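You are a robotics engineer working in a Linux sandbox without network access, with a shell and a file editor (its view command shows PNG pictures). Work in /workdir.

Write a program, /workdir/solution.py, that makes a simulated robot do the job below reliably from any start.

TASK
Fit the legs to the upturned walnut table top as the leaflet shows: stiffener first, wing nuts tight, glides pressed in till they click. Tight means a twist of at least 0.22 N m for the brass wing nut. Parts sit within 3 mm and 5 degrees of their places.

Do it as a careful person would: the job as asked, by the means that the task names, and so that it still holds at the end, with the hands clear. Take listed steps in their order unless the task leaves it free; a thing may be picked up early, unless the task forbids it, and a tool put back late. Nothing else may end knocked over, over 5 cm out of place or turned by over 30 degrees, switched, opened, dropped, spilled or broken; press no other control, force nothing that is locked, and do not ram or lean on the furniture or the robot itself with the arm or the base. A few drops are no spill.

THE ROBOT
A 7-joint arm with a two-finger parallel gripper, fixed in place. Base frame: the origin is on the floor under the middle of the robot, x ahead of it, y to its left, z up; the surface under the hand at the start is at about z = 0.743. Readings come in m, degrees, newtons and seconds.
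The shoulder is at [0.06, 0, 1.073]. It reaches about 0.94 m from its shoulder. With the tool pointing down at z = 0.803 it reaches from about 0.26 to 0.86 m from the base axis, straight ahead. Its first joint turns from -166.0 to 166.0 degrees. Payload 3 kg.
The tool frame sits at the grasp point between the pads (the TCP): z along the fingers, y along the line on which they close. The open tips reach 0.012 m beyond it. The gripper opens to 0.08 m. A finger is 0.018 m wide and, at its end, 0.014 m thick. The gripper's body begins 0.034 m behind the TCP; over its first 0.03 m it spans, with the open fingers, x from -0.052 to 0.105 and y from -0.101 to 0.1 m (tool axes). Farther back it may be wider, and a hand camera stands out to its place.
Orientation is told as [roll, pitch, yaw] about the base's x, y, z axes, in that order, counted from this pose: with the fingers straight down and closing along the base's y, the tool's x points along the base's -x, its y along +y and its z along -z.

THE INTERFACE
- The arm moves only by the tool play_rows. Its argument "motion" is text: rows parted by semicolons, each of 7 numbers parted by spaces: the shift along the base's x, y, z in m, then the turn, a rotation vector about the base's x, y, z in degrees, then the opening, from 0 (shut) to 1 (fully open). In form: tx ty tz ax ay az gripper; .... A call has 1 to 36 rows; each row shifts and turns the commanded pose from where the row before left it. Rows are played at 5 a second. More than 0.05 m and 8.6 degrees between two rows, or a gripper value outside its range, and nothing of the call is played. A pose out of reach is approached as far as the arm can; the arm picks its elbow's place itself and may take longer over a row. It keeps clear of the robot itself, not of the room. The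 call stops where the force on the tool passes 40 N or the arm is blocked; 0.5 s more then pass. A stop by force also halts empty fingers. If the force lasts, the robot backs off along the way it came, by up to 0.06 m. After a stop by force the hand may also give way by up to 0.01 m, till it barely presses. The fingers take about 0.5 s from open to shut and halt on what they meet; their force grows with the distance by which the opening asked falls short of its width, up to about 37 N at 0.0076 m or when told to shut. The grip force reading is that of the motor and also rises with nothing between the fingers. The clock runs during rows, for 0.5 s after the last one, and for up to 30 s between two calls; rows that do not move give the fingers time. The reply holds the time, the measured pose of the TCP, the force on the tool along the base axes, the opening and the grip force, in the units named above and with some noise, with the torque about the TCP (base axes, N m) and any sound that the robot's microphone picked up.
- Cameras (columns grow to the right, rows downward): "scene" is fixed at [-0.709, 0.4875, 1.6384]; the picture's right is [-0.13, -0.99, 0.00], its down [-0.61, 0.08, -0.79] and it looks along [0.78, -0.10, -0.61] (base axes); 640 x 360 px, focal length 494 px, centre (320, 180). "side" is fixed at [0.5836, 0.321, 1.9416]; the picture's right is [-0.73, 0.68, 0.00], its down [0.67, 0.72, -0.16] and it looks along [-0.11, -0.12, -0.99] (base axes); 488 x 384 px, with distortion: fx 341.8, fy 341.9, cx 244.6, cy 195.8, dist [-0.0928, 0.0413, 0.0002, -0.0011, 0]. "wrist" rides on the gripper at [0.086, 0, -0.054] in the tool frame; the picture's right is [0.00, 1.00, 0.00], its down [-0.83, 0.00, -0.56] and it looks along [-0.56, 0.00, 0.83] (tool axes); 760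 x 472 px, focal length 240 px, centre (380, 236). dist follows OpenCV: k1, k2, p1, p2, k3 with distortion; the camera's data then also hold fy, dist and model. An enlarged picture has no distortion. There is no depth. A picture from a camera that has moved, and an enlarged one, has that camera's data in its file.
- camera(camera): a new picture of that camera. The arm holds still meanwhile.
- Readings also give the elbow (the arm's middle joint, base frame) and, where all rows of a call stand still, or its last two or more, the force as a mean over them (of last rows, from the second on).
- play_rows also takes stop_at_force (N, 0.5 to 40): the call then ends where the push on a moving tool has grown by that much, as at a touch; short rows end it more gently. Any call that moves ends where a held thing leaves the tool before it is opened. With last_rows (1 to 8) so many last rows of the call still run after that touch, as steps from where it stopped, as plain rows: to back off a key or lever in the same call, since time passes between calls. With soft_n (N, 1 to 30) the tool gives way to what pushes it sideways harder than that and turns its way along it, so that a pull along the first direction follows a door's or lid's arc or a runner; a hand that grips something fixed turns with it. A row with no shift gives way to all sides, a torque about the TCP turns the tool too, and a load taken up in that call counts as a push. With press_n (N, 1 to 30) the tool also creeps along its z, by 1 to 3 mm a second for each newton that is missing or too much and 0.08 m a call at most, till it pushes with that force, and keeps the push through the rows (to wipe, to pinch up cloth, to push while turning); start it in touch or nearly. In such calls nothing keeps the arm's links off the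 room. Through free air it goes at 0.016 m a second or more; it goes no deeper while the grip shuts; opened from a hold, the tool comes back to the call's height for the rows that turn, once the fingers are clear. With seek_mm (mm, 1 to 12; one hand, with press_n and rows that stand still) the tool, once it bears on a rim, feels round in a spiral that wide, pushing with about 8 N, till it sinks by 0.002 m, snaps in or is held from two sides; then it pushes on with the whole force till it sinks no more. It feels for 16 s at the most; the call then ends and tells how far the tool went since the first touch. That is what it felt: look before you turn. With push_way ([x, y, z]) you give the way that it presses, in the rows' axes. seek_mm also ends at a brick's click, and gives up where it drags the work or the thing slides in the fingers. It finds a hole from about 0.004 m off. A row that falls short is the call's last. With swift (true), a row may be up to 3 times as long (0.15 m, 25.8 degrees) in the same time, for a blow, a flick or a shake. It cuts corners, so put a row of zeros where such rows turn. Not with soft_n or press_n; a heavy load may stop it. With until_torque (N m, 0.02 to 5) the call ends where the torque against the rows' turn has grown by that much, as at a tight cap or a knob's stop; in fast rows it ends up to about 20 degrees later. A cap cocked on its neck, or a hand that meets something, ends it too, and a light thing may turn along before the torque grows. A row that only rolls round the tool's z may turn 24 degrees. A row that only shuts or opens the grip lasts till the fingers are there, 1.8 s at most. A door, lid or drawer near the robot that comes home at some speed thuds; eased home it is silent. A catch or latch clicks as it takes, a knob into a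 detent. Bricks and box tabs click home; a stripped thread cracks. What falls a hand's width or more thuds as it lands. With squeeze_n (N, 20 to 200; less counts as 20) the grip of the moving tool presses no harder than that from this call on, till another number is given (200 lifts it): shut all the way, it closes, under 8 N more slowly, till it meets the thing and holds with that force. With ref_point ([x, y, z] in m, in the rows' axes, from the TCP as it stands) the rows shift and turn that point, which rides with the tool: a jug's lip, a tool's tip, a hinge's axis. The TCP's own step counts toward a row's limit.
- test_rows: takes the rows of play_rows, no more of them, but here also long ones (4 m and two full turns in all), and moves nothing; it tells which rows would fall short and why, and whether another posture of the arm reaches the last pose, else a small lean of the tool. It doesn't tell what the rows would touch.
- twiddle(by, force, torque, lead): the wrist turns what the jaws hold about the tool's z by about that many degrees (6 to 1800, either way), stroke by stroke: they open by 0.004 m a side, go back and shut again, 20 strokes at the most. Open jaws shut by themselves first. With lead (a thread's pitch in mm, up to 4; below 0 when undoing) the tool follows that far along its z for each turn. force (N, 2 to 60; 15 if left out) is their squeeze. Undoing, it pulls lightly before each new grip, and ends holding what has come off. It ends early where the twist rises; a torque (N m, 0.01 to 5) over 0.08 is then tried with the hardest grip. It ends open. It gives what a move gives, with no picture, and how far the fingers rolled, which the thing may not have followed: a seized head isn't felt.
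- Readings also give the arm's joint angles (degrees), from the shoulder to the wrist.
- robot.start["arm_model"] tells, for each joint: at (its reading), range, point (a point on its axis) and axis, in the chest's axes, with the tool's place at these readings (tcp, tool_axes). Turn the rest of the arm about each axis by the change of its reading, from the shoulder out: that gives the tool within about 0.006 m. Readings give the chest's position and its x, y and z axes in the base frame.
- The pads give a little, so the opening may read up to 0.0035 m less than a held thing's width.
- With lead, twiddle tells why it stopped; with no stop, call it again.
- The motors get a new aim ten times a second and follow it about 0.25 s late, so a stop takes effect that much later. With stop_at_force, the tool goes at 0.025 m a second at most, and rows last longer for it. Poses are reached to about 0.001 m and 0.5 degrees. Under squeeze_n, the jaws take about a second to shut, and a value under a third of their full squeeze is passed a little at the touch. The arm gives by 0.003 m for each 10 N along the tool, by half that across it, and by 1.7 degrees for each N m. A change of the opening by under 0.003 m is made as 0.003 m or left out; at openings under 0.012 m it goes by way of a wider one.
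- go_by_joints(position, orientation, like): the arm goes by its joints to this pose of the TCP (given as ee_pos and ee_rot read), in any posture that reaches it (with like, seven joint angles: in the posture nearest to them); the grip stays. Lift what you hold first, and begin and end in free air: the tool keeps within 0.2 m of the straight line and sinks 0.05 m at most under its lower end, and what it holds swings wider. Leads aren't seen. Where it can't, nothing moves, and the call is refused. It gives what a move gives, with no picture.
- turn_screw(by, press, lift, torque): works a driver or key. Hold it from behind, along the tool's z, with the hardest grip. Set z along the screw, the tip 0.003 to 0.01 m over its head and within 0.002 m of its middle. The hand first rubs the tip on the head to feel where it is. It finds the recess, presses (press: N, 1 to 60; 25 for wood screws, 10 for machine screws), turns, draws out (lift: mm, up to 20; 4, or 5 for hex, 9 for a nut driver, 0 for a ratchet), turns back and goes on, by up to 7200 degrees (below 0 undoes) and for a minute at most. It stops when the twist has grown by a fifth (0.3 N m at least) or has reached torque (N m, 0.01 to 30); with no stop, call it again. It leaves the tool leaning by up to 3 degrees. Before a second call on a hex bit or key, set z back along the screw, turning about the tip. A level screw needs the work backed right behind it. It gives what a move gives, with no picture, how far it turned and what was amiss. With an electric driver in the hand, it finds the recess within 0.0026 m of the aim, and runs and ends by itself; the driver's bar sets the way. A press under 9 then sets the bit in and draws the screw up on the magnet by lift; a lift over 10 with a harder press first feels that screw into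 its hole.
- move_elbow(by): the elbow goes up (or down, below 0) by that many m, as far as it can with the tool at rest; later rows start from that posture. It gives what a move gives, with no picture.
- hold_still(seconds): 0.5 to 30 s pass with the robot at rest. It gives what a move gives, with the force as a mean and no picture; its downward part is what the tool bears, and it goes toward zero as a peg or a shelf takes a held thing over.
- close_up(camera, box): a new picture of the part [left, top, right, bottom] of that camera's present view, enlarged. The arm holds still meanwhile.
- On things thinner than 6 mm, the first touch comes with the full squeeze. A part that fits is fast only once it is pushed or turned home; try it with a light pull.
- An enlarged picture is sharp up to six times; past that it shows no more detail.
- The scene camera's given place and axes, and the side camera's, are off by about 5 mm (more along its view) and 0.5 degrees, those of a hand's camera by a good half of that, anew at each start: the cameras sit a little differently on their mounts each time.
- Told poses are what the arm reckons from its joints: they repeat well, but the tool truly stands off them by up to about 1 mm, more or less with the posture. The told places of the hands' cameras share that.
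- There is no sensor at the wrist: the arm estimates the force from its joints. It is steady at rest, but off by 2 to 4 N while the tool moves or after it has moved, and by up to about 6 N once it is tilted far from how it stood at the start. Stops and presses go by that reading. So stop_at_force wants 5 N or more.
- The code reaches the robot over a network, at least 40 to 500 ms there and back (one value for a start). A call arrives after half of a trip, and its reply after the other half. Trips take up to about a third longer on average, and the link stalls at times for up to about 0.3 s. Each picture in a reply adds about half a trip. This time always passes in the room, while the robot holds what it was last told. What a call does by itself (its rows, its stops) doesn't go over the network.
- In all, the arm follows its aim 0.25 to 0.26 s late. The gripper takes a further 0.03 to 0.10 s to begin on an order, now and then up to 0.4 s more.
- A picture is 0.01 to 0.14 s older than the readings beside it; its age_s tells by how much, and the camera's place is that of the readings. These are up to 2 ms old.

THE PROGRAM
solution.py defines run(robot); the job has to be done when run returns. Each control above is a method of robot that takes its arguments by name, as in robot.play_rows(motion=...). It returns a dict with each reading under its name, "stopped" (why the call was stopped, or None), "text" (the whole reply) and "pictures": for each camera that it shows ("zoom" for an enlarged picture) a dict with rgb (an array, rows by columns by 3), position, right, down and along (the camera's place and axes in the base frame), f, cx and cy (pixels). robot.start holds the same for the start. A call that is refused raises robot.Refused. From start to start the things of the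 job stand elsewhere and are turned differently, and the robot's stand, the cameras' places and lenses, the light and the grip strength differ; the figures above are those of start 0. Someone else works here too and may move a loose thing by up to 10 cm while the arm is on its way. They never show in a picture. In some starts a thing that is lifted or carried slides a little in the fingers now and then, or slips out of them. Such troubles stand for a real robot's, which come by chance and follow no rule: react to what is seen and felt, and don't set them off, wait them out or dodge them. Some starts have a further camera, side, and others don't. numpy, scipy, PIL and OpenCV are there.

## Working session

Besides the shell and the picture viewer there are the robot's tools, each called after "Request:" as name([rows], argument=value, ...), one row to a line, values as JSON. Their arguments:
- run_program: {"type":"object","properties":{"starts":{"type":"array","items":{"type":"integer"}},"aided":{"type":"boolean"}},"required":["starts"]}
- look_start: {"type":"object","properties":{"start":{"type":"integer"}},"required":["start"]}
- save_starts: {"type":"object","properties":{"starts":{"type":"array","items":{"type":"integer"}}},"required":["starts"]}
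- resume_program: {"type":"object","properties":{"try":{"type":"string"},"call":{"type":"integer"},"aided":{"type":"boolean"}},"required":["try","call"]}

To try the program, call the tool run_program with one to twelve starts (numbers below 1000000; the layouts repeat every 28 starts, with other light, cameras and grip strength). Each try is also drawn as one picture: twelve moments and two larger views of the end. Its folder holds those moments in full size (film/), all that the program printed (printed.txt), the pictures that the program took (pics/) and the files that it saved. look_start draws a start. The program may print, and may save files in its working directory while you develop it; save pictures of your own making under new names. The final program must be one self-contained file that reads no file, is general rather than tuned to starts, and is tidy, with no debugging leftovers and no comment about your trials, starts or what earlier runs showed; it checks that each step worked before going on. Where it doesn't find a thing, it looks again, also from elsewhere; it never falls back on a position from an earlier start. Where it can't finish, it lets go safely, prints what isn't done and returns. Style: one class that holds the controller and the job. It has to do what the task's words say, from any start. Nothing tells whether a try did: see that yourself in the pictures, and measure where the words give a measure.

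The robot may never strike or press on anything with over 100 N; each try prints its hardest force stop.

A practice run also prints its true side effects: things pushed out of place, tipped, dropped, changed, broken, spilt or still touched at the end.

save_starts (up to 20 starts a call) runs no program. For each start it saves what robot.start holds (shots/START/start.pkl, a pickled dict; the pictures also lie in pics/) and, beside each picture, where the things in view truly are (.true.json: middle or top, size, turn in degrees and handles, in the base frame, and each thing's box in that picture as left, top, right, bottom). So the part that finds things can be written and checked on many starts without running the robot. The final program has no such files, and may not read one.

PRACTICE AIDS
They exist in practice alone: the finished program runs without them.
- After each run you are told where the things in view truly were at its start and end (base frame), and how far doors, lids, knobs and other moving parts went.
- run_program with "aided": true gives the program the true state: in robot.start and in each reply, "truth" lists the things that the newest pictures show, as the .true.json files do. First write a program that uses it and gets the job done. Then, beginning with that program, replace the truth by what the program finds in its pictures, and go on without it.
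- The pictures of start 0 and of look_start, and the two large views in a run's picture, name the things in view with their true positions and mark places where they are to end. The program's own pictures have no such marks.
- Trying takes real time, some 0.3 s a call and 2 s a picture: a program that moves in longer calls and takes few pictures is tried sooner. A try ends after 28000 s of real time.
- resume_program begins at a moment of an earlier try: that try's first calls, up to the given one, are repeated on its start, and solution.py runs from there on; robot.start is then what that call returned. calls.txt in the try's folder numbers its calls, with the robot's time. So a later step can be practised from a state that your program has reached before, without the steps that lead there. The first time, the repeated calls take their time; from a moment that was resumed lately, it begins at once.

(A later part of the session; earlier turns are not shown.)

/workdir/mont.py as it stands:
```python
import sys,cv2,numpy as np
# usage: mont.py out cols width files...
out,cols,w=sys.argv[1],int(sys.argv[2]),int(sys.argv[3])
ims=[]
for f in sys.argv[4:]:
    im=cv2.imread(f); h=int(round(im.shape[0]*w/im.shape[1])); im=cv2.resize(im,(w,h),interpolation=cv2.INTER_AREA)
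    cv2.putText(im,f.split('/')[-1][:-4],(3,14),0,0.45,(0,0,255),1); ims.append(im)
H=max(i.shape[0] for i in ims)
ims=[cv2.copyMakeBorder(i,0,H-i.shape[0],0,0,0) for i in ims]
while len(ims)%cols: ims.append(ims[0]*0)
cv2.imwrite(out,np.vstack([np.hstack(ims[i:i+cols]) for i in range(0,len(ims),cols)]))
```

```bash
cd /workdir; sed -n 400,760p src/job.py
```

```text
            camera = view.hand @ self.mount @ nudged(np.eye(4), change[6:])
            return SHAPES["top"], inverse(camera) @ nudged(self.top, change[:6])

        slack = (0.003, 0.003, 0, 0.1, 0.1, 1, 0.003, 0.003, 0.004, 0.4, 0.4, 0.4)
        change, support = fit_edges(views, staged, slack, (30, 30, 20, 20, 12, 8, 8, 5, 3, 2, 2))
        self.mount = self.mount @ nudged(np.eye(4), change[6:])
        self.things[0].place = nudged(self.top, change[:6])
        return support > 0.7 and views[2::4]

    def get_bearings(self):
        pictures = self.robot.start["pictures"]
        place, view = self.find_top(top_guesses([view_of(pictures["scene"]), self.wrist_view(pictures["wrist"])]))
        self.things = []
        self.note("top", place)
        self.feel_top()
        views = self.calibrate() or self.calibrate()
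        if not views:
            raise Setback("the wrist camera's pictures don't agree with the table top")
        self.plane = self.top @ pose((0, 0.08, 0.01 - TOP_HEIGHT))
        self.find_leaflet([Record(**{**vars(each), "camera": each.hand @ self.mount}) for each in (view, *views)])
        self.survey(*COUNTS, "leaflet", "holder")

    def check_cargo(self, views):
        """Measure how the held part sits between the fingers; tells whether it could be made out."""
        thing, pivot = self.cargo, self.hand @ pose(rotation=turn(X, 90))
        views = [self.masked(view, thing) for view in views]
        bar = thing.kind == "stiffener"
        slack = (0.001 * (not bar), 0.001, 0.0003, 1.5, 1.5, 3)
        fits = [fit_pose(views, thing.kind, thing.place, (0, 0, 0.0003, 0, 1.5, 0) if bar else slack,
                         (20, 12, 8, 5, 3, 2), pivot)]
        fits[0].support += 0.1 if bar else 0.03
        if fits[0].support < 0.88:
            guesses = [self.hand @ pose(slide * Z, turn(Y, swing) @ turn(X, sag)) @ self.held
                       for slide, swing, sag in product(*SLIPS[thing.kind])]
            fits += fits_of(views, thing.kind, guesses, 0.0084, 0.0007, slack, 6, pivot)
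        fit = self.best_of(views[0], fits)
        if fit:
            thing.place, self.held = fit.place, inverse(self.hand) @ fit.place
        return bool(fit)

    def close_looks(self, *places):
        """Enlarged pictures of the held part and of the poses that it is to take."""
        return [self.look(np.vstack([apply(place, points) for place in (self.cargo.place, *places)]))
                for points in LANDMARKS[self.cargo.kind]]

    # ------------------------------------------------------------ handling

    def grip_for(self, thing, seat, near=None):
        """The best grip to bring a thing to that seat or, without one, to a free spot on the top; or None."""
        others = self.chart(thing)
        drops = drops_into(thing.kind, self.place_of(seat)) if seat else drops_onto(thing, self.top, others)
        return best_grip(thing, self.chart(), others, drops, *((self.aim, 0.003) if near is None else (near, 0.1)))

    def drop_for(self, drops, former=None):
        """The best way to let go of the held part, keeping to a former one while that still serves."""
        chart = self.chart()
        drop = (former and best_drop(chart, self.held, self.held_width, [former])
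                or best_drop(chart, self.held, self.held_width, drops(self.held)))
        if not drop:
            raise Setback("there is no room to let go of the part as it is held")
        return drop

    def approach(self, thing, seat, grip):
        """Come over a thing, looking twice on the way, and tell the grip for it as it lies now."""
        missing = self.missing(*COUNTS)
        for attempt in range(4):
            if thing.kind == "stiffener":
                self.stand_at(side_on(thing.place))
            else:
                self.opening = grip.opening if attempt else OPEN
                height = 0.04 if attempt else max(0.06, self.bench + 0.15 - grip.hand[2, 3])
                self.travel(shifted(grip.hand, height * Z), grip.hand)
            if attempt:
                self.refind(thing)
            else:
                self.scan(self.look())
            if self.missing(*COUNTS) > missing or not any(thing is other for other in self.things):
                raise Setback("a part is no longer where it was")
            former, grip = grip, self.grip_for(thing, seat, grip.hand)
            if not grip:
                raise Setback("the part can't be taken as it lies")
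            if attempt and alike(former.hand, grip.hand):
                return grip
        raise Setback("the pictures disagree on how the part lies")

    def take(self, thing, seat, grip):
        grip = self.approach(thing, seat, grip)
        self.opening = grip.opening
        self.travel(shifted(grip.hand, 0.035 * Z), grip.hand)
        self.settle(shifted(grip.hand, 0.03 * Z))
        flat = thing.kind == "washer" and grip.reach < 0.002
        blocked = self.lower(shifted(grip.hand, 0.004 * Z), 0.004) > 0.003
        blocked = blocked or self.lower(shifted(grip.hand, -0.008 * flat * Z), 0.001) > 0.002 + 0.008 * flat
        if not blocked:
            self.grip(grip.pinch.width + 0.004)
            self.grip(0.0)
        if blocked or not -0.005 < self.width - grip.pinch.width < 0.002:
            self.shunned.append(grip.hand)
            self.grip(grip.opening)
            raise Setback("the fingers haven't got hold of the part")
        closing = self.hand[:3, 1]
        aside = (self.hand[:3, 3] - apply(thing.place, grip.pinch.point)) @ closing
        self.cargo, self.held_width, thing.handled = thing, grip.pinch.width, True
        self.held = inverse(self.hand) @ shifted(thing.place, aside * closing)
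        self.rise(0.02, 0.005)

    def release(self):
        """Open the fingers just enough, draw them off and tell what they held."""
        thing, self.cargo = self.cargo, None
        self.grip(self.held_width + 0.007)
        self.rise(0.03, 0.006)
        self.opening = OPEN
        self.rise(0.03)
        if thing.kind == "stiffener":
            self.stand_at(side_on(thing.place))
        return thing

    def set_down(self):
        """Put the held part on a free spot of the top."""
        drops = drops_onto(self.cargo, self.top, self.chart())
        drop = self.drop_for(drops)
        self.travel(shifted(drop.place, 0.035 * Z) @ inverse(self.held), drop.place @ inverse(self.held))
        if self.check_cargo(self.close_looks()):
            drop = self.drop_for(drops, drop)
            self.travel(shifted(drop.place, (drop.height + 0.012) * Z) @ inverse(self.held))
        self.lower(shifted(drop.place, drop.height * Z) @ inverse(self.held), 0.0015)
        if not self.refind(self.release()):
            raise Setback("the part hasn't stayed where it was set down")

    def line_up(self, seat):
        """Hold the part over its seat and measure both in the same pictures; tells the drop."""
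        drops, host, drop = drops_into(seat.kind, self.place_of(seat)), self.host_of(seat), None
        for _ in range(4):
            drop = self.drop_for(drops, drop)
            hand = drop.place @ inverse(self.held)
            self.travel(shifted(hand, (ENTRIES[seat.kind].entry + 0.02) * Z), shifted(hand, drop.height * Z))
            views = self.close_looks(drop.place)
            if not self.check_cargo(views):
                raise Setback("the held part can't be made out")
            drop = self.drop_for(drops, drop)
            change = change_between(hand, drop.place @ inverse(self.held))
            if np.linalg.norm(change[:3]) < 0.006 and np.linalg.norm(change[3:]) < 5:
                break
        views = [self.masked(view, host) for view in views]
        fits = fits_of(views, host.kind, [host.place], 0.006, 0.0005, (0.0007, 0.0007, 0.0002, 0, 0, 0.1), 1)
        if fits and fits[0].support > 0.45:
            drop.place = fits[0].place @ inverse(host.place) @ drop.place
            shift = (fits[0].place - host.place)[:3, 3] * (1, 1, 0)
            if seat.host:
                host.place = shifted(host.place, shift)
            elif np.linalg.norm(shift) > 0.0012:
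                self.shift_top(shifted(self.top, shift))
        return drop

    def insert(self, seat):
        """Lower the held part into its seat, and let go once it is seen to have entered."""
        way = ENTRIES[seat.kind]
        for aside in (0 * X, 0 * X, *(0.001 * toward(yaw) for yaw in (0, 120, 240))):
            drop = self.line_up(seat)
            hand = shifted(drop.place, aside) @ inverse(self.held)
            self.settle(shifted(hand, (way.entry + 0.004) * Z))
            height = drop.height + self.lower(shifted(hand, drop.height * Z), 0.0015)
            if seat.kind in SMALL and height > way.entry - 0.0025:
                self.play([self.aim] * 2, press_n=TOUCH, seek_mm=3, push_way=[0, 0, -1])
            self.check_cargo(self.close_looks())
            sideways, upward = misfit(seat.kind, self.cargo.place, drop.place)
            if sideways < 0.003 and upward < drop.height + 0.004:
                break
            slope = self.cargo.place[2, 0] - drop.place[2, 0]
            if seat.kind == "stiffener" and abs(slope) > 0.004:
                self.held = self.held @ pose((0.0035 * np.sign(slope), 0, 0))
            self.rise(0.015, 0.005)
        else:
            raise Setback("the part doesn't go into its seat")
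        yaw = heading(self.top[:3, :3].T @ self.cargo.place[:3, 0])
        rested = drop.place @ level((0, 0, way.rest), yaw - heading(self.top[:3, :3].T @ drop.place[:3, 0]))
        thing = self.release()
        thing.place = rested
        if not (self.refind(thing, drop.place) and self.lies_in(thing, seat)):
            raise Setback("the part isn't in its seat")

    # ------------------------------------------------------------ fastening

    def check_seated(self, seat):
        """Back off, look at the part in this seat and tell how far it still stands above its place."""
        thing, home = seat.part, self.place_of(seat)
        self.rise(0.025)
        self.opening = OPEN
        self.rise(0.03)
        if not (self.refind(thing, pose((*thing.place[:2, 3], home[2, 3]))) and self.lies_in(thing, seat)):
            seat.part = None
            raise Setback(f"the {seat.kind} is no longer in its seat")
        return thing.place[2, 3] - home[2, 3]

    def spin(self, nut, orbit):
        """Run a wing nut down its stud by pushing its wings round with one finger; tells whether it resisted."""
        first = np.argmin([abs(wrap(point.bearing - heading(nut.place[:3, 1]), 180)) for point in orbit])
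        hands = [point.hand for point in orbit[first:] + orbit[:first]]
        self.opening = OPEN
        self.travel(shifted(hands[0], 0.025 * Z), hands[0])
        self.lower(hands[0], 0.004)
        return bool(self.play((hands[1:] + hands[:1]) * 7, stop_at_force=NUDGE))

    def swing(self, nut, lean, first, last, **options):
        """Turn the hand round a nut from one yaw to another."""
        yaws = np.linspace(first, last, int(abs(last - first) / 7.5) + 2)
        way = [turning_hand(nut.place[:3, 3], yaw, lean) for yaw in yaws]
        return self.play(way_between(self.aim, way[0]) + way[1:] + way[-1:], **options)

    def twist(self):
        """The torque with which the shut fingers turn the nut clockwise."""
        return self.reading["torque"][2]

    def stroke(self, nut):
        """Grip a wing nut and turn it as far as the hand has room; tells whether it resisted with the full twist."""
        def firm(readings):
            return readings[-1] > TWIST + 0.15 or len(readings) > 1 and np.mean(readings[-2:]) > TWIST

        lanes = lanes_at(self.chart(nut), nut.place[:3, 3])
        if not lanes:
            raise Setback("the hand has no room to turn the wing nut")
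        lane, start = best_stroke(lanes, heading(nut.place[:3, 0]))
        hand = turning_hand(nut.place[:3, 3], start, lane.lean)
        self.opening = STROKE_OPENING
        self.travel(shifted(hand, 0.025 * Z), hand)
        self.settle(hand)
        self.grip(0.0)
        twists = [self.twist()]
        if twists[0] < TWIST:
            self.swing(nut, lane.lean, start, lane.last, until_torque=0.3)
            twists = [self.twist()]
        yaw = start + wrap(heading(-self.aim[:3, 0]) - start + 170) - 170
        while not firm(twists) and yaw > lane.last - 3:
            step = 2 if twists[-1] > 0.15 else 3
            self.swing(nut, lane.lean, yaw, yaw - step)
            twists, yaw = twists + [self.twist()], yaw - step
        self.grip(STROKE_OPENING)
        return firm(twists)

    def tighten(self, seat):
        """Turn a wing nut till it sits on its washer and resists with the full twist."""
        nut, resisted = seat.part, False
        gap = nut.place[2, 3] - self.place_of(seat)[2, 3]
        for _ in range(20):
            orbit = gap > 0.0022 and not resisted and best_orbit(self.chart(nut), nut.place[:3, 3] - gap * Z)
            resisted, tight = (self.spin(nut, orbit), False) if orbit else (False, self.stroke(nut))
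            gap = self.check_seated(seat)
            if tight and gap < 0.003:
                return
        raise Setback("the wing nut doesn't get tight")

    def press(self, seat):
        """Press a glide home with the shut fingers."""
        hand = best_press(self.chart(seat.part), apply(seat.part.place, (0, 0, 0.021)))
        self.opening = 0.0
        self.travel(shifted(hand, 0.012 * Z), shifted(hand, -0.003 * Z))
        for force in PRESSES:
            self.move(shifted(hand, 0.002 * Z), 0.004)
            self.move(shifted(hand, -0.022 * Z), 0.001, stop_at_force=force)
            clicked = "snap" in str(self.reading.get("heard"))
            if clicked:
                break
        if self.check_seated(seat) > 0.0017 and not clicked:
            raise Setback("the glide hasn't clicked home")

    # ------------------------------------------------------------ the job

    def to_be_moved(self, seat):
        """Loose parts that lie in a seat's way, or that the frames would shut in once they are on."""
        area = apply(self.place_of(seat), CORNERS[seat.kind])
        found = [thing for thing in self.loose(*COUNTS) if thing.kind != seat.kind and depth_in(
            chart_of([apply(thing.place, SKINS[thing.kind])], self.bench, []),
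            apply(self.place_of(seat), SKINS[seat.kind]), NEAR) > 0.001]
        if seat.kind == "frame":
            frames = [Record(kind="frame", place=self.place_of(other)) for other in self.seats if other.kind == "frame"]
            for thing in self.loose(*SMALL):
                charts = [self.chart(without, more=frames) for without in (None, thing)]
                if not grips_on(thing, *charts) and np.linalg.norm(area[:, :2] - thing.place[:2, 3], axis=1).min() < 0.3:
                    found.append(thing)
        return found

    def next_move(self, seat):
        """Which thing to take next for this seat, whether it goes straight there, and by which grip."""
        def distance(thing, point):
            return np.linalg.norm(apply(thing.place, CORNERS[thing.kind]) - point, axis=1).min()

        parts = sorted(self.loose(seat.kind), key=lambda thing: distance(thing, self.place_of(seat)[:3, 3]))
        gaps = [(min(distance(thing, middle_of(part)) for part in parts), thing)
                for thing in self.loose(*COUNTS) if thing.kind != seat.kind and not thing.handled]
        neighbours = [thing for gap, thing in sorted(gaps, key=lambda entry: entry[0]) if gap < 0.1]
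        for things, goal in ((self.to_be_moved(seat), None), (parts, seat), (parts, None), (neighbours, None)):
            for thing in things:
                grip = self.grip_for(thing, goal)
                if grip:
                    return thing, goal, grip
        raise Setback(f"the hand can't get at the {seat.kind}")

    def advance(self, seat):
        """Do the next thing that a seat needs."""
        self.unwind()
        if not seat.part:
            seat.part = next((thing for thing in self.loose(seat.kind) if self.lies_in(thing, seat)), None)
        if seat.part:
            if seat.kind == "frame":
                seat.part.place = seat.part.place @ level((0, 0, 0), 180 * (seat.part.place[:3, 0] @ self.top[:3, 0] < 0))
            elif seat.kind == "nut":
                self.tighten(seat)
            elif seat.kind == "glide":
                self.press(seat)
            seat.done = True
        elif not self.loose(seat.kind):
            raise Setback(f"no {seat.kind} is to be seen")
        else:
            thing, goal, grip = self.next_move(seat)
            self.take(thing, goal, grip)
            if goal:
                self.insert(seat)
            else:
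                self.set_down()

    def recover(self):
        """After a setback: put down what is held, get clear, and look for what is missing."""
        if self.cargo:
            self.set_down()
        self.rise(max(0.02, self.bench + 0.12 - self.aim[2, 3]))
        self.grip(OPEN)
        self.scan(self.look())
        self.check_top()
        seat = next(seat for seat in self.seats if not seat.done)
        if self.missing(seat.kind) and not seat.part:
            self.inspect(seat)
        self.survey(*COUNTS)

    def persist(self, step, finished):
        """Repeat a step, recovering from its setbacks, till it is finished; tells whether it got there."""
        troubled = False
        for _ in range(20):
            try:
                if troubled and self.outline.size:
                    self.recover()
                troubled = False
                step()
            except (Setback, self.robot.Refused) as setback:
                print("Setback:", setback)
                troubled = True
            if finished():
                return True
        return False

    def work(self):
        ready = self.persist(self.get_bearings, lambda: self.outline.size)
        for seat in self.seats:
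            ready = ready and self.persist(lambda: self.advance(seat), lambda: seat.done)
        self.rise(max(0.0, BENCH + 0.28 - self.aim[2, 3]))
        undone = [seat.kind for seat in self.seats if not seat.done]
        print("Not done: " + ", ".join(undone) if undone else "The legs are fitted.")
```

```bash
cd /workdir; cat devjob.py dev.py lg.sh /tmp/full.py /tmp/res.py /tmp/ed.py; cat /tmp/e6.py
```

```text
import pickle,time,os,json,traceback
np.set_printoptions(precision=2,suppress=True,linewidth=200)
LOG=open('log.txt','w')
def log(*a): print(*a,file=LOG,flush=True)
MM=np.array([1e3,1e3,1e3,1,1,1])
class Counted:
    def __init__(s,robot): s.r=robot; s.n=0; s.start=robot.start; s.Refused=robot.Refused; s.seen=set()
    def __getattr__(s,k):
        def f(**a):
            s.n+=1
            try: r=getattr(s.r,k)(**a)
            except s.Refused as e: log(s.n,'REFUSED',k,e); raise
            if k=='test_rows':
                key=''.join(c for c in r['text'] if not c.isdigit())[:60]
                if key not in s.seen or 'short' in key: s.seen.add(key); log(s.n,'test',r['text'][:400])
            return r
        return f
def show(v,items,tag):
    im=np.ascontiguousarray((255*(v.rgb/255.)**0.7).astype(np.uint8))
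    for kind,place in items:
        place=inverse(v.camera)@place; model=SHAPES[kind]
        s,n=drawn(model,place,v); m=in_sight(model,place,v)
        for p,q in zip(s[m],n[m]):
            t=q[::-1]*(1,-1)*2; cv2.line(im,tuple(((p-t)*16).astype(int)),tuple(((p+t)*16).astype(int)),(0,255,0),1,cv2.LINE_AA,4)
    cv2.putText(im,'%d %s'%(ME.robot.n,tag),(5,20),0,0.7,(255,255,0),2)
    os.makedirs('dbg',exist_ok=True); cv2.imwrite('dbg/%04d_%s.jpg'%(ME.robot.n,tag),im[...,::-1])
_fits_of=fits_of
def fits_of(views,kind,guesses,*a,**k):
    F=_fits_of(views,kind,guesses,*a,**k)
    if ME.ctx=='line_up' and F and len(guesses)==1:
        log(ME.robot.n,'  host',kind,(change_between(guesses[0],F[0].place)*MM),'sup %.2f'%F[0].support)
        for i,v in enumerate(views): show(v,[(kind,F[0].place)],'host%d'%i)
    if ME.ctx=='read_nut' and F:
        b=max(F,key=lambda f:f.support); ME.nutfit=b
        if b.support<0.6: show(views[0],[(kind,b.place)],'readnut')
    return F
_misfit=misfit
def misfit(kind,place,seat):
    r=_misfit(kind,place,seat)
    if ME.ctx in('insert','press'): log(ME.robot.n,'  misfit %.1f up %.1f'%(r[0]*1e3,r[1]*1e3))
    return r
def traced(name,quiet=False):
    def f(self,*a,**k):
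        old=self.ctx; self.ctx=name
        if not quiet: log(self.robot.n,'>>',name,*[x.kind for x in a if hasattr(x,'kind')],'t=%.0f'%(time.time()-self.t0))
        try: return getattr(TableFitter,name)(self,*a,**k)
        except Setback as e:
            if not hasattr(e,'told'): e.told=1; log(self.robot.n,'SETBACK in',name,e)
            raise
        finally: self.ctx=old
    return f
class Dev(TableFitter):
    verbose=False; ctx=''; limit=99; setbacks=0
    def __init__(self,robot):
        global ME; ME=self; self.t0=time.time()
        super().__init__(Counted(robot))
    def rel(self,place):
        p=inverse(self.top)@place if self.things else place
        return '%s yaw %.0f tilt %.1f'%((p[:3,3]*1e3).round(1),heading(p[:3,0]),tilt_of(p))
    def say(self,tag=''):
        r=self.reading
        log(self.robot.n,tag,'pos',np.array(r['ee_pos'])*1e3,'F',np.array(r.get('mean force',r['force'])),'Tz',r['torque'][2],'w',r['gripper_width'],(r['stopped'] or '')[:90],r.get('heard') or '')
    def play(self,way,**k):
        try: s=super().play(way,**k)
        except Setback: self.say('LOST'); raise
        if s or self.verbose or self.reading.get('heard'): self.say('STOP' if s else '')
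        return s
    def lower(self,target,*a):
        r=super().lower(target,*a)
        if abs(r)>0.001: log(self.robot.n,'  lower off',change_between(target,self.hand)*MM,'F',np.array(self.reading['force']))
        return r
    def best_of(self,view,fits):
        b=super().best_of(view,fits)
        if fits:
            def ov(f): return colour_match(view,f.kind,f.place,self.walnut) if self.walnut is not None else Record(shown=0,overlap=0)
            C=sorted(fits,key=lambda f:(-f.merit,-f.support)); f=C[0]; c=ov(f)
            o=[g for g in C if g.kind!=f.kind or abs(tilt_of(g.place)-tilt_of(f.place))>15 or np.linalg.norm(g.place[:3,3]-f.place[:3,3])>0.003][:1]
            where=self.rel(f.place) if self.ctx!='check_cargo' else 'slip %s'%(change_between(self.held,inverse(self.hand)@f.place)*MM)
            log(self.robot.n,'  ',self.ctx,f.kind,'OK' if b else 'NO',where,'sup %.2f shown %.2f ovl %.2f'%(f.support,c.shown,c.overlap),*['| 2nd %s %.2f %.2f tilt %.0f'%(g.kind,g.support,ov(g).overlap,tilt_of(g.place)) for g in o])
            show(view,[(f.kind,f.place)],self.ctx+'_'+f.kind+('_ok' if b else '_no'))
        else: log(self.robot.n,'  ',self.ctx,'no fits'); show(view,[],self.ctx+'_none')
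        return b
    def wrist_view(self,p):
        v=super().wrist_view(p)
        with open('views.pkl','ab') as f: pickle.dump(dict(n=self.robot.n,hand=v.hand,camera=v.camera,width=self.width,things=self.things,held=self.held),f)
        return v
    def grip(self,o):
        super().grip(o)
        if o==0 and self.ctx=='take': self.say('  shut')
    def forget(self,thing): log(self.robot.n,'forget',thing.kind,self.rel(thing.place)); super().forget(thing)
    def calibrate(self):
        s=super().calibrate(); log('calib',change_between(np.eye(4),inverse(MOUNT)@self.mount)*MM,bool(s),self.top[:3,3]*1e3); return s
    def next_move(self,seat):
        t=time.time(); thing,goal,g=r=super().next_move(seat)
        log(self.robot.n,'MOVE',thing.kind,self.rel(thing.place),'seat' if goal else 'STAGE','lean %.0f cost %.1f w %.3f'%(angle_between(g.hand[:3,2],-Z),g.cost,g.pinch.width),g.pinch.point,'%.1fs'%(time.time()-t)); return r
    def advance(self,seat):
        self.save('c%04d'%self.robot.n)
        try: super().advance(seat)
        except Setback as e:
            if not hasattr(e,'told'): log(self.robot.n,'SETBACK',e)
            raise
    def stroke(self,nut):
        self.tw=[]; w=heading(nut.place[:3,0]); l,y=best_stroke(lanes_at(self.chart(nut),nut.place[:3,3]),w)
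        r=super().stroke(nut); log(self.robot.n,'  stroke lean',l.lean,'lag %.0f room %.0f'%((w-y+15)%180-15,y-l.last),'T',np.array(self.tw),'w',self.ww); return r
    def shift_top(self,place):
        log(self.robot.n,'TOP shifted',change_between(self.top,place)*MM); super().shift_top(place)
    def unwind(self):
        j=self.reading['joint angles']; super().unwind()
        if j is not self.reading['joint angles']: log(self.robot.n,'unwind',np.array(j),np.array(self.reading['joint angles']))
    tw=[]; ww=0
    def twist(self):
        t=super().twist(); self.tw=self.tw+[t]; self.ww=self.width; return t
    def recover(self):
        self.setbacks+=1
        if self.setbacks>self.limit: raise SystemError('too many setbacks')
        traced('recover')(self)
    def save(self,name):
        os.makedirs('st',exist_ok=True)
        pickle.dump({k:v for k,v in self.__dict__.items() if k not in('robot','reading','t0','limit','setbacks','get_bearings','nutfit')}|{'n':self.robot.n},open('st/'+name+'.pkl','wb'))
    def load(self,path):
        self.__dict__.update(pickle.load(open(path,'rb'))); self.robot.n=self.n; self.ctx=''
        if self.plane is None: self.plane=self.top @ pose((0, 0.08, 0.01 - TOP_HEIGHT))
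for _n in ('take','insert','set_down','tighten','press','survey'): setattr(Dev,_n,traced(_n))
for _n in ('check_cargo','line_up','refind','scan','find_holder','find_leaflet','check_top','inspect'): setattr(Dev,_n,traced(_n,True))
def dev_run(robot,load=None,limit=8):
    c=Dev(robot); c.limit=limit
    if load: c.load(load); c.get_bearings=lambda: None
    try: c.work()
    except Exception: s=traceback.format_exc(); log(s); print(s[-200:])
    print('calls',c.robot.n,'setbacks',c.setbacks,'%.0fs'%(time.time()-c.t0)); log('END')
import pickle,time,os,glob,json
for _f in ('head','geo','parts','vis','plan','find'):
    if os.path.exists(f'/workdir/src/{_f}.py'): exec(open(f'/workdir/src/{_f}.py').read())
np.set_printoptions(precision=3,suppress=True,linewidth=160)
def mkview(p):
    return Record(image=cv2.GaussianBlur(p['rgb'].astype(np.float32),(0,0),0.8),rgb=p['rgb'],f=p['f'],centre=np.array([p['cx'],p['cy']])-0.5,
      middle=np.array(p['rgb'].shape[1::-1])/2-0.5,free=np.ones(p['rgb'].shape[:2],np.float32),camera=pose(p['position'],Rotation.from_matrix(np.array([p['right'],p['down'],p['along']]).T).as_matrix()),told=pose(p['position'],Rotation.from_matrix(np.array([p['right'],p['down'],p['along']]).T).as_matrix()),blinds=[])
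def overlay(view,model,place,im=None,col=(0,255,0)):
    if im is None: im=np.ascontiguousarray((255*(view.rgb/255.)**0.7).astype(np.uint8))
    s,n=drawn(model,place,view); v=in_sight(model,place,view)
    for p,q in zip(s[v],n[v]):
        t=q[::-1]*(1,-1)*2
        cv2.line(im,tuple(((p-t)*16).astype(int)),tuple(((p+t)*16).astype(int)),col,1,cv2.LINE_AA,4)
    return im
def sheet(ims,cols,w=None,out='/tmp/a.png'):
    if w: ims=[cv2.resize(i,(w,int(i.shape[0]*w/i.shape[1])),interpolation=cv2.INTER_AREA) for i in ims]
    ims=list(ims)
    while len(ims)%cols: ims.append(ims[0]*0)
    cv2.imwrite(out,np.vstack([np.hstack(ims[k:k+cols]) for k in range(0,len(ims),cols)])[...,::-1])
def load_data(s):
    d=pickle.load(open(sorted(glob.glob(f'/workdir/runs/*_start{s}/data.pkl'))[-1],'rb'))
    for v in d['views']+[d['first']]: v.image=cv2.GaussianBlur(v.rgb.astype(np.float32),(0,0),0.8)
    return d
def run_pics(run):
    """call number -> png path"""
    calls=[l.split() for l in open(f'/workdir/runs/{run}/calls.txt')]
    ns=[int(c[0]) for c in calls if c[-1] in('camera','close_up')]
    files=sorted((f for f in glob.glob(f'/workdir/runs/{run}/pics/*.png') if not os.path.basename(f).startswith('000')),key=lambda f:int(os.path.basename(f).split('_')[0]))
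    return dict(zip(ns[-len(files):],files))
def told_view(path):
    p=json.load(open(path[:-4]+'.json')); p['rgb']=cv2.imread(path)[...,::-1].copy(); return view_of(p)
def state(run,n):
    f=[f for f in sorted(glob.glob(f'/workdir/runs/{run}/st/*.pkl')) if int(f[-8:-4])<=n][-1]; return Record(**pickle.load(open(f,'rb')))
def run_view(run,n):
    with open(f'/workdir/runs/{run}/views.pkl','rb') as f:
        while True:
            d=pickle.load(f)
            if d['n']==n: break
    v=told_view(run_pics(run)[n]); v.hand=d['hand']; v.camera=d['camera']; v.blinds=placed(inverse(inverse(d['hand'])@d['camera']),hand_solids(d['width'])); v.things=d['things']; v.held=d['held']; return v
def load_job():
    exec(open('/workdir/src/job.py').read(),globals())
def offline(run,n):
    """a TableFitter in the state of picture n"""
    load_job(); c=TableFitter.__new__(TableFitter); c.__dict__.update(vars(state(run,n)))
    v=run_view(run,n); c.things=v.things; c.held=v.held
    r=Rotation.from_matrix(v.hand[:3,:3]@FINGERS_DOWN.T).as_euler('xyz',degrees=True)
    c.reading=dict(ee_pos=v.hand[:3,3],ee_rot=r,gripper_width=0.02); return c,v
#!/bin/bash
# lg.sh run [from] [to] : condensed log
awk -v a=${2:-0} -v b=${3:-99999} '($1+0>=a && $1+0<=b)' /workdir/runs/$1/log.txt | grep -v "^  \|^Trace\|^$\| scan \|>> take\|   host \|test every" | sed 's/ | 2nd.*//; s/shown/sh/; s/  */ /g; s/stopped in row \([0-9]*\): the \([a-z]*\).*asked.*pos[a-z ]*/row \1 \2/; s/check_cargo/cc/; s/refind/rf/' | cut -c1-${W:-130}
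def run(robot):
    dev_run(robot,limit=5)
def run(robot):
    dev_run(robot,load='/workdir/runs/026_start3/st/c0295.pkl',limit=4)
J='/workdir/src/job.py'; P='/workdir/src/plan.py'; F='/workdir/src/find.py'; D='/workdir/devjob.py'; R='/workdir/src/parts.py'; V='/workdir/src/vis.py'; G='/workdir/src/geo.py'
def sub(path, old, new):
    s=open(path).read()
    assert s.count(old)==1, (s.count(old), path, old[:70])
    open(path,'w').write(s.replace(old,new))
def between(path, a, b, new):
    s=open(path).read(); i=s.index(a); j=s.index(b,i); open(path,'w').write(s[:i]+new+s[j:])
def lay(c,nut):
    """lay an upright nut on its side in the middle of the top"""
    G=[g for g in grips_on(nut,c.chart(),c.chart(nut)) if g.pinch.width>0.02 and 15<angle_between(g.hand[:3,2],-Z)<25]
    g=G[0]; c.approach=lambda *a:g
    c.take(nut,None,g); del c.approach
    best=None; ch=c.chart()
    for yaw in range(0,360,20):
      for t,up in product((-64,64),(0,0.005,0.01,0.015)):
        p=c.top@resting('nut',turn(Z,yaw)@turn(X,t),np.array([0,0.0,0]),up); h=p@inverse(c.held)
        s=strain_of(ch,h)+300*up
        if np.isfinite(s) and (best is None or s<best[0]): best=(s,h)
    h=best[1]; c.travel(shifted(h,0.03*Z)); c.lower(shifted(h,0.001*Z)); c.release()
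    c.stand_at(hand_at(apply(c.top,(0,-0.03,0.1)),45)); c.forget(nut); c.note('nut',c.top@pose((0,0,0.002)))
    return c.things[-1]
def run(robot):
    c=Dev(robot); c.load('/workdir/runs/026_start3/st/c0295.pkl')
    c.unwind()
    for nut,roll,lean in zip(c.loose('nut'),(0,8,0),(0,0,-15)):
      try:
        c.stand_at(hand_at(middle_of(nut)+0.08*Z,heading(middle_of(nut)))); c.refind(nut)
        nut=lay(c,nut); c.refind(nut); log('LYING',c.rel(nut.place),nut.place[2,:3])
        x=nut.place[:3,0]; x=x*np.sign(x[2]); hx=unit(x*(1,1,0)); R=turn(np.cross(hx,Z),roll)
        point=apply(nut.place,(0,0,0.013))
        H=[]
        for side in (-90,90):
            rot=R@turn(Z,heading(hx)+side)@turn(Y,lean)@FINGERS_DOWN
            low=(finger_skin(0.04)@rot[2]).min(); p=point-rot@(0,0,0.006+0.003*bool(lean)); p[2]=c.top[2,3]-low+0.0005
            H.append(pose(p,rot))
        h=min(H,key=lambda h:strain_of(c.chart(nut),h)); c.opening=0.052
        c.travel(shifted(h,0.03*Z)); c.lower(shifted(h,-0.002*Z),0.001); c.say('down')
        pts=point+corners_of((-0.025,)*3,(0.025,)*3)
        show(c.look(pts),[('nut',nut.place)],'a')
        c.grip(0.042); c.grip(0.0); c.say('shut'); show(c.look(pts),[('nut',nut.place)],'b')
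        c.rise(0.02,0.005); c.say('up'); show(c.look(pts+0.02*Z),[],'c')
        c.travel(shifted(h,0.1*Z+0.05*X)); c.say('moved'); show(c.look(pts+0.1*Z+0.05*X),[],'d')
        c.travel(shifted(h,apply(c.top,(0.06*(1-len(c.loose('nut'))%2*2),-0.1+roll*0.025-lean*0.013,0))-c.top[:3,3]+0.01*Z)); c.grip(0.06); c.rise(0.06)
        c.forget(nut); c.scan(c.look())
      except Setback as e:
        log('SB',e); c.cargo=None; c.rise(0.05); c.grip(OPEN)
```

```bash
cd /workdir; ls runs/039_start3/dbg | head -40; cat runs/039_start3/log.txt | cut -c1-200 | grep -v "^[0-9]* test" | head -60; python mont.py /tmp/a.png 4 480 $(ls runs/039_start3/dbg/*_[abcd].jpg)
```

```text
0301_refind_nut_ok.jpg
0318_refind_nut_ok.jpg
0322_a.jpg
0325_b.jpg
0327_c.jpg
0330_d.jpg
0337_refind_nut_ok.jpg
0354_refind_none.jpg
0358_a.jpg
0361_b.jpg
0363_c.jpg
0366_d.jpg
0373_refind_nut_ok.jpg
0390_refind_none.jpg
0394_a.jpg
0397_b.jpg
0399_c.jpg
0402_d.jpg
0408_refind_glide_ok.jpg
0409_scan_nut_no.jpg
0410_scan_nut_ok.jpg
0411_scan_nut_ok.jpg
298 unwind [ -9.8  19.9  32.4 137.1 -10.2  19.2 -29.7] [ 40.8 -27.8  -0.2 151.7   0.4  56.   -4.4]
301    refind nut OK [ 390.9 -141.   -31. ] yaw 145 tilt 0.3 sup 0.86 shown 1.00 ovl 0.97 | 2nd nut 0.30 0.84 tilt 121
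301 >> take nut t=7
308   shut pos [578.2 -72.4 761.4] F [-1.71 -0.22  1.87] Tz 0.07 w 0.0374  
317 forget nut [10.1 -6.7  8. ] yaw -120 tilt 64.2
318    refind nut OK [ 0.8 -0.9 12.1] yaw -118 tilt 118.7 sup 0.90 shown 1.00 ovl 0.96 | 2nd nut 0.47 0.70 tilt 121
LYING [ 0.8 -0.9 12.1] yaw -118 tilt 118.7 [ 0.    0.88 -0.48]
321   lower off [ 0.3  -0.72  1.3  -0.1  -0.03  0.1 ] F [-1.8 -1.   7. ]
321 down pos [399.8 313.  783. ] F [-1.8 -1.   7. ] Tz 0.13 w 0.052  
324 shut pos [399.5 313.7 782.9] F [-2.04 -1.11  6.32] Tz -0.17 w 0.0374  
326 up pos [399.5 313.3 801.6] F [-1.6  0.4 -1.4] Tz -0.19 w 0.0374  
329 moved pos [449.9 313.4 883.1] F [-1.88  0.44  0.04] Tz -0.05 w 0.0374  
332 STOP pos [371.2 199.1 837.6] F [-3.9  1.2  3.2] Tz -0.16 w 0.0374 stopped in row 12: the force on the tool passed its limit at 40 N (the readings are from a 
SB stopped in row 12: the force on the tool passed its limit at 40 N (the readings are from after the stop); the commanded pose is now the measured one
334  pos [371.7 200.2 890.4] F [ 0.11  0.64 -2.12] Tz -0.05 w 0.0796  thud
337    refind nut OK [391.1  76.1 -30.8] yaw 154 tilt 0.1 sup 0.86 shown 1.00 ovl 0.96 | 2nd nut 0.33 0.84 tilt 121
337 >> take nut t=49
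344   shut pos [732.7  81.  761.1] F [-1.72  1.08  2.35] Tz 0.05 w 0.0374  
353 forget nut [10.4 -6.4  8.5] yaw -120 tilt 63.8
354    refind no fits
354 forget nut [ 0. -0.  2.] yaw 0 tilt 0.0
LYING [ 0. -0.  2.] yaw 0 tilt 0.0 [ 0. -0.  1.]
357 STOP pos [401.9 304.3 788.4] F [-2.2 -1.2  2. ] Tz -0.03 w 0.052 stopped in row 34: the force on the tool changed by as much as was asked; the commanded po 
357   lower off [-0.41 -0.34  2.02  0.14  0.14  0.19] F [-2.2 -1.2  2. ]
357 down pos [401.9 304.3 788.4] F [-2.2 -1.2  2. ] Tz -0.03 w 0.052 stopped in row 34: the force on the tool changed by as much as was asked; the commanded po 
360 shut pos [401.9 304.3 788.3] F [-2.07 -0.74  0.69] Tz -0.08 w 0.0136  
362 up pos [402.5 304.4 808. ] F [-1.6  0.7 -0.6] Tz -0.08 w 0.0136  
365 moved pos [452.5 304.7 888.5] F [-2.83  0.02 -0.32] Tz -0.06 w 0.0136  
368 STOP pos [430.9 419.9 868.1] F [-1.3 -1.3  1.7] Tz -0.05 w 0.0136 stopped in row 11: the force on the tool passed its limit at 40 N (the readings are from a 
SB stopped in row 11: the force on the tool passed its limit at 40 N (the readings are from after the stop); the commanded pose is now the measured one
370  pos [431.1 419.1 917.9] F [-0.96 -0.38 -0.28] Tz -0.03 w 0.0796  thud
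373    refind nut OK [465.5  66.6 -30.8] yaw -158 tilt 0.7 sup 0.89 shown 1.00 ovl 0.96 | 2nd nut 0.34 0.60 tilt 180
373 >> take nut t=85
380   shut pos [778.8  20.7 761.6] F [-0.93  0.07  0.41] Tz -0.06 w 0.0374  
389 forget nut [ 9.6 -6.2  8.3] yaw -120 tilt 63.9
390    refind no fits
390 forget nut [ 0. -0.  2.] yaw 0 tilt 0.0
LYING [ 0. -0.  2.] yaw 0 tilt 0.0 [ 0. -0.  1.]
393   lower off [-0.05  0.3   1.31  0.   -0.14 -0.04] F [-0.3 -0.3  4.6]
393 down pos [401.2 302.7 784.9] F [-0.3 -0.3  4.6] Tz -0.03 w 0.052  
396 shut pos [400.8 302.8 784.8] F [-0.05 -0.75  4.51] Tz -0.16 w 0.0136  
398 up pos [401.4 303.  803.3] F [-1.8  0.6 -1.1] Tz -0.25 w 0.0136  
401 moved pos [451.1 303.  885.2] F [-2.13 -0.25  0.08] Tz -0.16 w 0.0136  
406 forget nut [ 0. -0.  2.] yaw 0 tilt 0.0
408    refind glide OK [-252.4  228.9  -30.4] yaw 45 tilt 0.6 sup 0.68 shown 1.00 ovl 0.39 | 2nd glide 0.34 0.38 tilt 47
409    scan nut NO [84.8 90.5  8.1] yaw -74 tilt 90.1 sup 0.32 shown 1.00 ovl 0.49 | 2nd nut 0.31 0.41 tilt 121
410    scan nut OK [-108.4  104.     8.5] yaw 100 tilt 90.7 sup 0.85 shown 1.00 ovl 0.90 | 2nd nut 0.64 0.88 tilt 90
411    scan nut OK [ 83.8 101.5  12.8] yaw -60 tilt 120.5 sup 0.90 shown 1.00 ovl 0.95 | 2nd nut 0.37 0.39 tilt 121
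```

View /tmp/a.png

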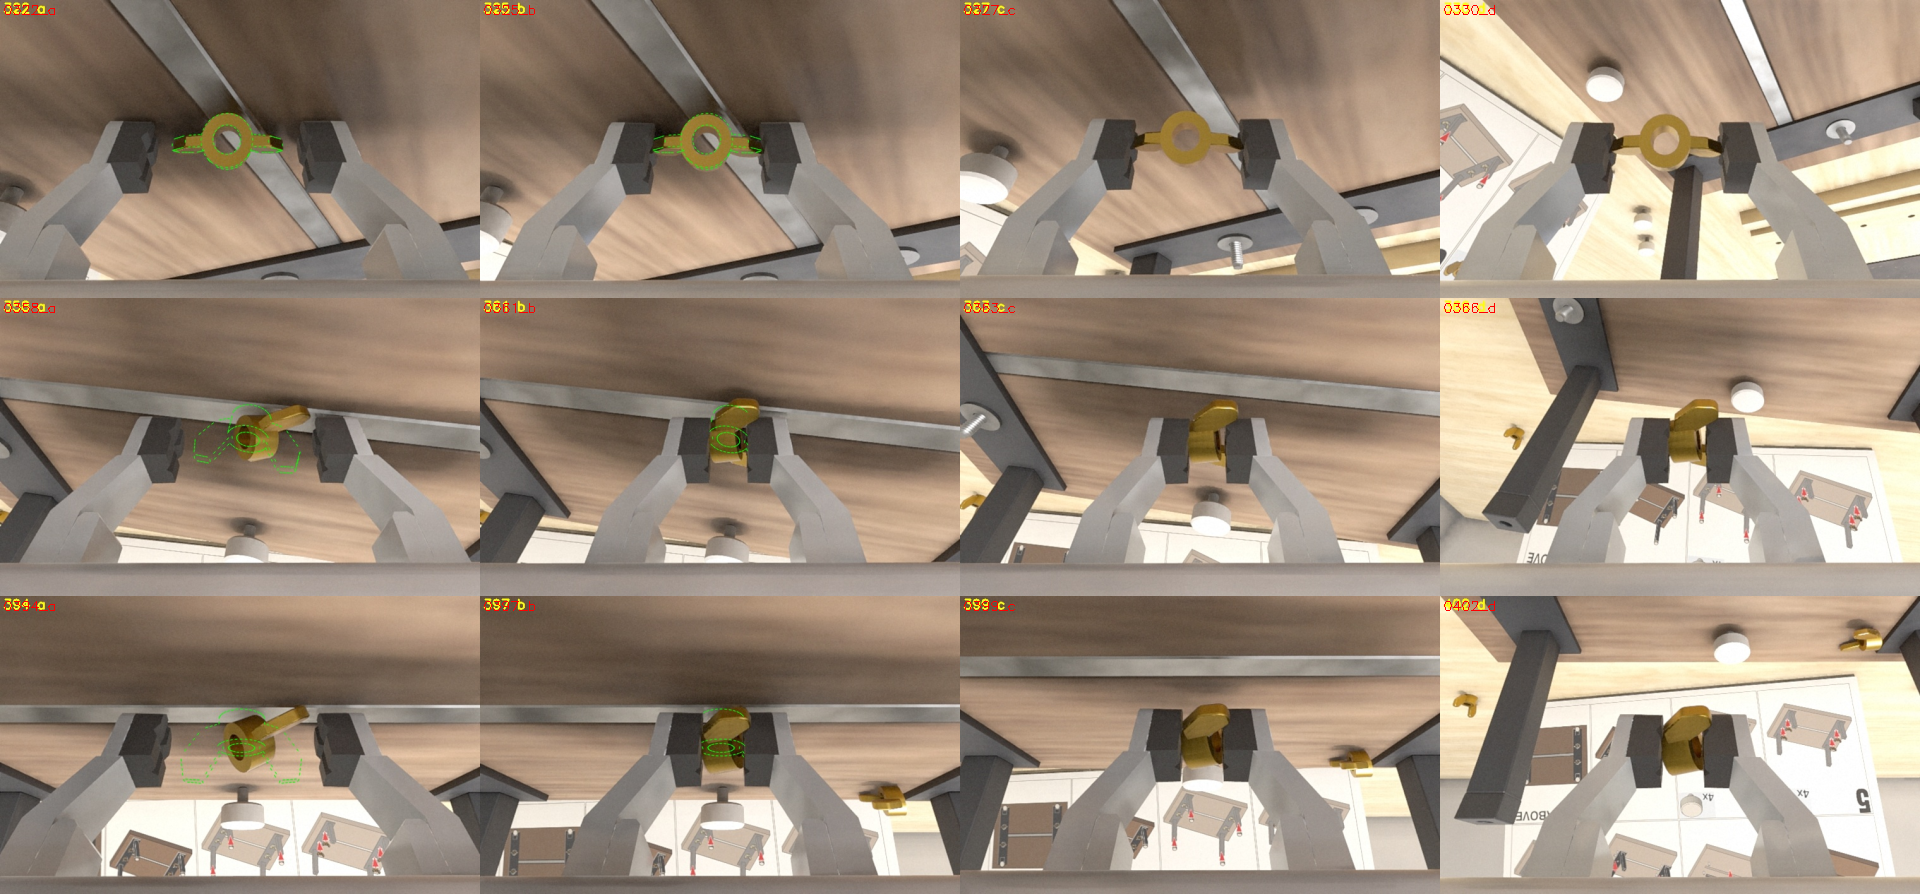

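```bash
cd /workdir; for d in runs/0[2-3]*; do f=$d/log.txt; [ -f $f ] || continue; n=$(grep -c "shut pos" $f); l=$(grep -c "LOST" $f); echo "$d takes $n lost $l"; done | column -c 200; for d in runs/0[2-3]*; do f=$d/log.txt; [ -f $f ] || continue; awk -v d=$d '/>> take/{k=$4} /shut pos/{s=$0} /LOST/{print d, k; print "   " substr(s,1,120); print "   " substr($0,1,170)}' $f; done
```

```text
runs/023_start2 washer
   296   shut pos [530.4 331.9 779.4] lag [ 0.7  -0.1  -0.1  -0.03  0.09  0.19] F [-0.56  1.73  0.71] T [-0.16 -0.11  0.09]
   299 LOST pos [537.5 174.5 873.1] lag [0. 0. 0. 0. 0. 0.] F [-0.1  1.2 -1.1] T [-0.13 -0.01 -0.05] w 0.0 stopped in row 10: the held thing left the tool; the commanded pos
runs/025_start2 frame
   198   shut pos [ 394.  -142.2  864.8] lag [-0.6 -0.2 -0.3 -0.   0.1 -0.1] F [-0.05 -0.19 -0.68] T [0.04 0.03 0.15] w 0.0
   222 LOST pos [547.5 -28.3 914.6] lag [0. 0. 0. 0. 0. 0.] F [-0.2  1.1 -0.2] T [-0.04  0.06 -0.01] w 0.0 stopped in row 10: the held thing left the tool; the commanded pos
runs/034_start0 nut
   696   shut pos [362.9 397.5 797.3] F [-1.93 -0.01  1.05] Tz 0.01 w 0.0374  
   697 LOST pos [363.1 397.4 817.4] F [-0.7  0.7 -0.8] Tz 0.01 w 0.0 stopped in row 5: the held thing left the tool; the commanded pose is now the measured one 
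runs/034_start0 nut
   723   shut pos [362.3 396.2 798.7] F [-1.42 -0.55 -1.03] Tz -0.1 w 0.0372  
   724 LOST pos [362.8 396.2 819.9] F [-1.2  0.7  0.2] Tz -0.1 w 0.0 stopped in row 5: the held thing left the tool; the commanded pose is now the measured one 
runs/034_start0 nut
   751   shut pos [361.3 396.  798.8] F [-0.38 -0.9   0.55] Tz -0.02 w 0.0372  
   754 LOST pos [362.6 396.8 832.1] F [-2.3 -0.1  0.6] Tz -0.14 w 0.0 stopped in row 3: the held thing left the tool; the commanded pose is now the measured one 
runs/035_start0 nut
   362   shut pos [798.7 118.9 753.5] F [-1.82  0.6  -0.67] Tz 0.12 w 0.0149  
   365 LOST pos [798.6 119.  869. ] F [-1.7 -0.6  0. ] Tz -0.01 w 0.0 stopped in row 4: the held thing left the tool; the commanded pose is now the measured one 
runs/035_start5 washer
   255   shut pos [162.2 511.7 775. ] F [ 0.   -0.56  1.11] Tz 0.05 w 0.023  
   258 LOST pos [314.5 377.7 869.7] F [-0.8  1.6 -0.1] Tz -0.11 w 0.0 stopped in row 12: the held thing left the tool; the commanded pose is now the measured on 
runs/035_start5 nut
   381   shut pos [814.2  62.9 753.4] F [0.12 0.46 0.03] Tz 0.0 w 0.015  
   384 LOST pos [529.3 318.2 871.2] F [ 0.   0.1 -0.2] Tz -0.04 w 0.0 stopped in row 18: the held thing left the tool; the commanded pose is now the measured on thud
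runs/035_start5 nut
   456   shut pos [884.9 103.6 761.7] F [-0.88 -1.04 -0.88] Tz 0.0 w 0.0376  
   457 LOST pos [884.9 103.5 781.7] F [-1.4 -1.  -1.4] Tz -0.09 w 0.0 stopped in row 5: the held thing left the tool; the commanded pose is now the measured one 
runs/035_start5 nut
   477   shut pos [886.2  97.5 762.1] F [-0.62  0.53  0.26] Tz -0.02 w 0.0375  
   480 LOST pos [819.2 112.2 833. ] F [-0.2  0.2 -1.2] Tz -0.12 w 0.0 stopped in row 8: the held thing left the tool; the commanded pose is now the measured one 
runs/036_start3 nut
   311   shut pos [579.5 -71.8 761. ] F [-2.67  0.67  2.65] Tz 0.04 w 0.0374  
   315 LOST pos [437.4 339.5 930.3] F [-1.7  0.   0.1] Tz 0.01 w 0.0 stopped in row 22: the held thing left the tool; the commanded pose is now the measured on bash: column: command not found
```

```bash
cd /workdir; W=150 ./lg.sh 035_start5 300 600 | grep -v " cc \|misfit\| rf .* OK" | head -90
```

```text
302 shut pos [286.5 640.6 773.7] F [-0.36 -0.37 -0.57] Tz 0.03 w 0.0227 
303 >> insert washer t=321
315 MOVE nut [367.2 -11.3 -31.2] yaw 97 tilt 0.4 seat lean 0 cost 0.7 w 0.016 [0. 0. 0.01] 0.3s
328 shut pos [725.1 35.5 753.8] F [ 0.17 -1.09 1.36] Tz -0.02 w 0.015 
329 >> insert nut t=347
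334 STOP pos [344. 377.9 798.3] F [-1.3 -0.5 0.8] Tz 0.03 w 0.0149 row 8 force
339 >> tighten nut t=365
345 STOP pos [389. 330.6 799.6] F [ 1.5 0.3 -0.5] Tz -0.18 w 0.0793 row 5 force
353 STOP pos [343.4 376.4 794.9] F [-1.7 -0.6 0.4] Tz -0.04 w 0.0141 row 4 torque
365 stroke lean 0 lag 24 room 60 T [-0.07 -0.04 0.03 0.08 0.23 0.25 0.3 0.37 0.4 0.42 0.38 0.45 0.53] w 0.0151
368 MOVE nut [410.1 70.9 -31.2] yaw 48 tilt 0.7 seat lean 0 cost 1.2 w 0.016 [0. 0. 0.01] 0.3s
381 shut pos [814.2 62.9 753.4] F [0.12 0.46 0.03] Tz 0.0 w 0.015 
382 >> insert nut t=478
384 forget nut [28.5 49.9 86.9] yaw 98 tilt 0.2
384 LOST pos [529.3 318.2 871.2] F [ 0. 0.1 -0.2] Tz -0.04 w 0.0 stopped in row 18: the held thing left the tool; the commanded pose is now the measur
384 SETBACK in line_up the part has slipped out of the fingers
384 >> recover t=481
391 check_top top OK [-0.2 -1.5 0. ] yaw 0 tilt 0.0 sup 0.93 sh 0.95 ovl 0.69
391 >> survey t=491
391 MOVE nut [70.8 50.7 0.4] yaw 77 tilt 0.5 seat lean 0 cost 0.7 w 0.016 [0. 0. 0.01] 0.3s
405 shut pos [559.7 289.4 785.1] F [-0.41 0.27 0.53] Tz 0.01 w 0.015 
406 >> insert nut t=506
412 STOP pos [400.6 433.9 798.2] F [-0.9 1.4 0.7] Tz 0.02 w 0.0149 row 8 force
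417 >> tighten nut t=526
423 STOP pos [358.4 435.2 799.2] F [0.2 0.5 0.9] Tz -0.08 w 0.08 row 4 force
431 STOP pos [399.9 433.2 794.9] F [-1.1 -0.4 0.8] Tz -0.05 w 0.0141 row 4 torque
440 stroke lean -12 lag 24 room 51 T [-0.04 -0.05 0.16 0.26 0.29 0.3 0.37 0.36 0.45 0.48] w 0.0149
443 MOVE nut [431.1 150.8 -31.5] yaw 163 tilt 0.6 seat lean 20 cost 4.5 w 0.039 [0. 0. 0.01] 0.3s
456 shut pos [884.9 103.6 761.7] F [-0.88 -1.04 -0.88] Tz 0.0 w 0.0376 
457 forget nut [431.6 151.2 -11. ] yaw 163 tilt 0.1
457 LOST pos [884.9 103.5 781.7] F [-1.4 -1. -1.4] Tz -0.09 w 0.0 stopped in row 5: the held thing left the tool; the commanded pose is now the measur
457 SETBACK in take the part has slipped out of the fingers
457 >> recover t=619
464 check_top top OK [-0.5 -0.6 0. ] yaw 0 tilt 0.0 sup 0.98 sh 0.95 ovl 0.70
464 >> survey t=629
464 MOVE nut [436.8 148.2 -31.3] yaw 163 tilt 0.4 seat lean 20 cost 4.6 w 0.039 [0. 0. 0.01] 0.3s
477 shut pos [886.2 97.5 762.1] F [-0.62 0.53 0.26] Tz -0.02 w 0.0375 
478 >> insert nut t=641
480 forget nut [380.3 109.2 40. ] yaw -170 tilt 7.6
480 LOST pos [819.2 112.2 833. ] F [-0.2 0.2 -1.2] Tz -0.12 w 0.0 stopped in row 8: the held thing left the tool; the commanded pose is now the measur
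480 SETBACK in line_up the part has slipped out of the fingers
480 >> recover t=643
487 check_top top OK [-0.4 -1.3 0. ] yaw -0 tilt 0.0 sup 0.91 sh 0.95 ovl 0.70
487 >> survey t=652
487 MOVE nut [ 496.5 -105.1 -31.3] yaw 118 tilt 0.3 seat lean 0 cost 0.7 w 0.016 [0. 0. 0.01] 0.3s
500 shut pos [ 749.2 -121.9 753.9] F [-0.8 0.61 0.22] Tz -0.01 w 0.015 
501 >> insert nut t=666
506 STOP pos [548. 172.3 798.5] F [-1.6 0.1 0.6] Tz 0.01 w 0.015 row 8 force
511 >> tighten nut t=684
517 STOP pos [592.1 125.8 799.4] F [ 0.8 -0.4 -1.7] Tz -0.18 w 0.0795 row 5 force
526 STOP pos [549.5 173. 792.4] F [-0.7 0.2 1.2] Tz 0.14 w 0.0144 row 4 torque
533 stroke lean 32 lag 26 room 78 T [0.09 0.14 0.33 0.38 0.34 0.34 0.44 0.46] w 0.0147
536 SETBACK the hand can't get at the nut
```

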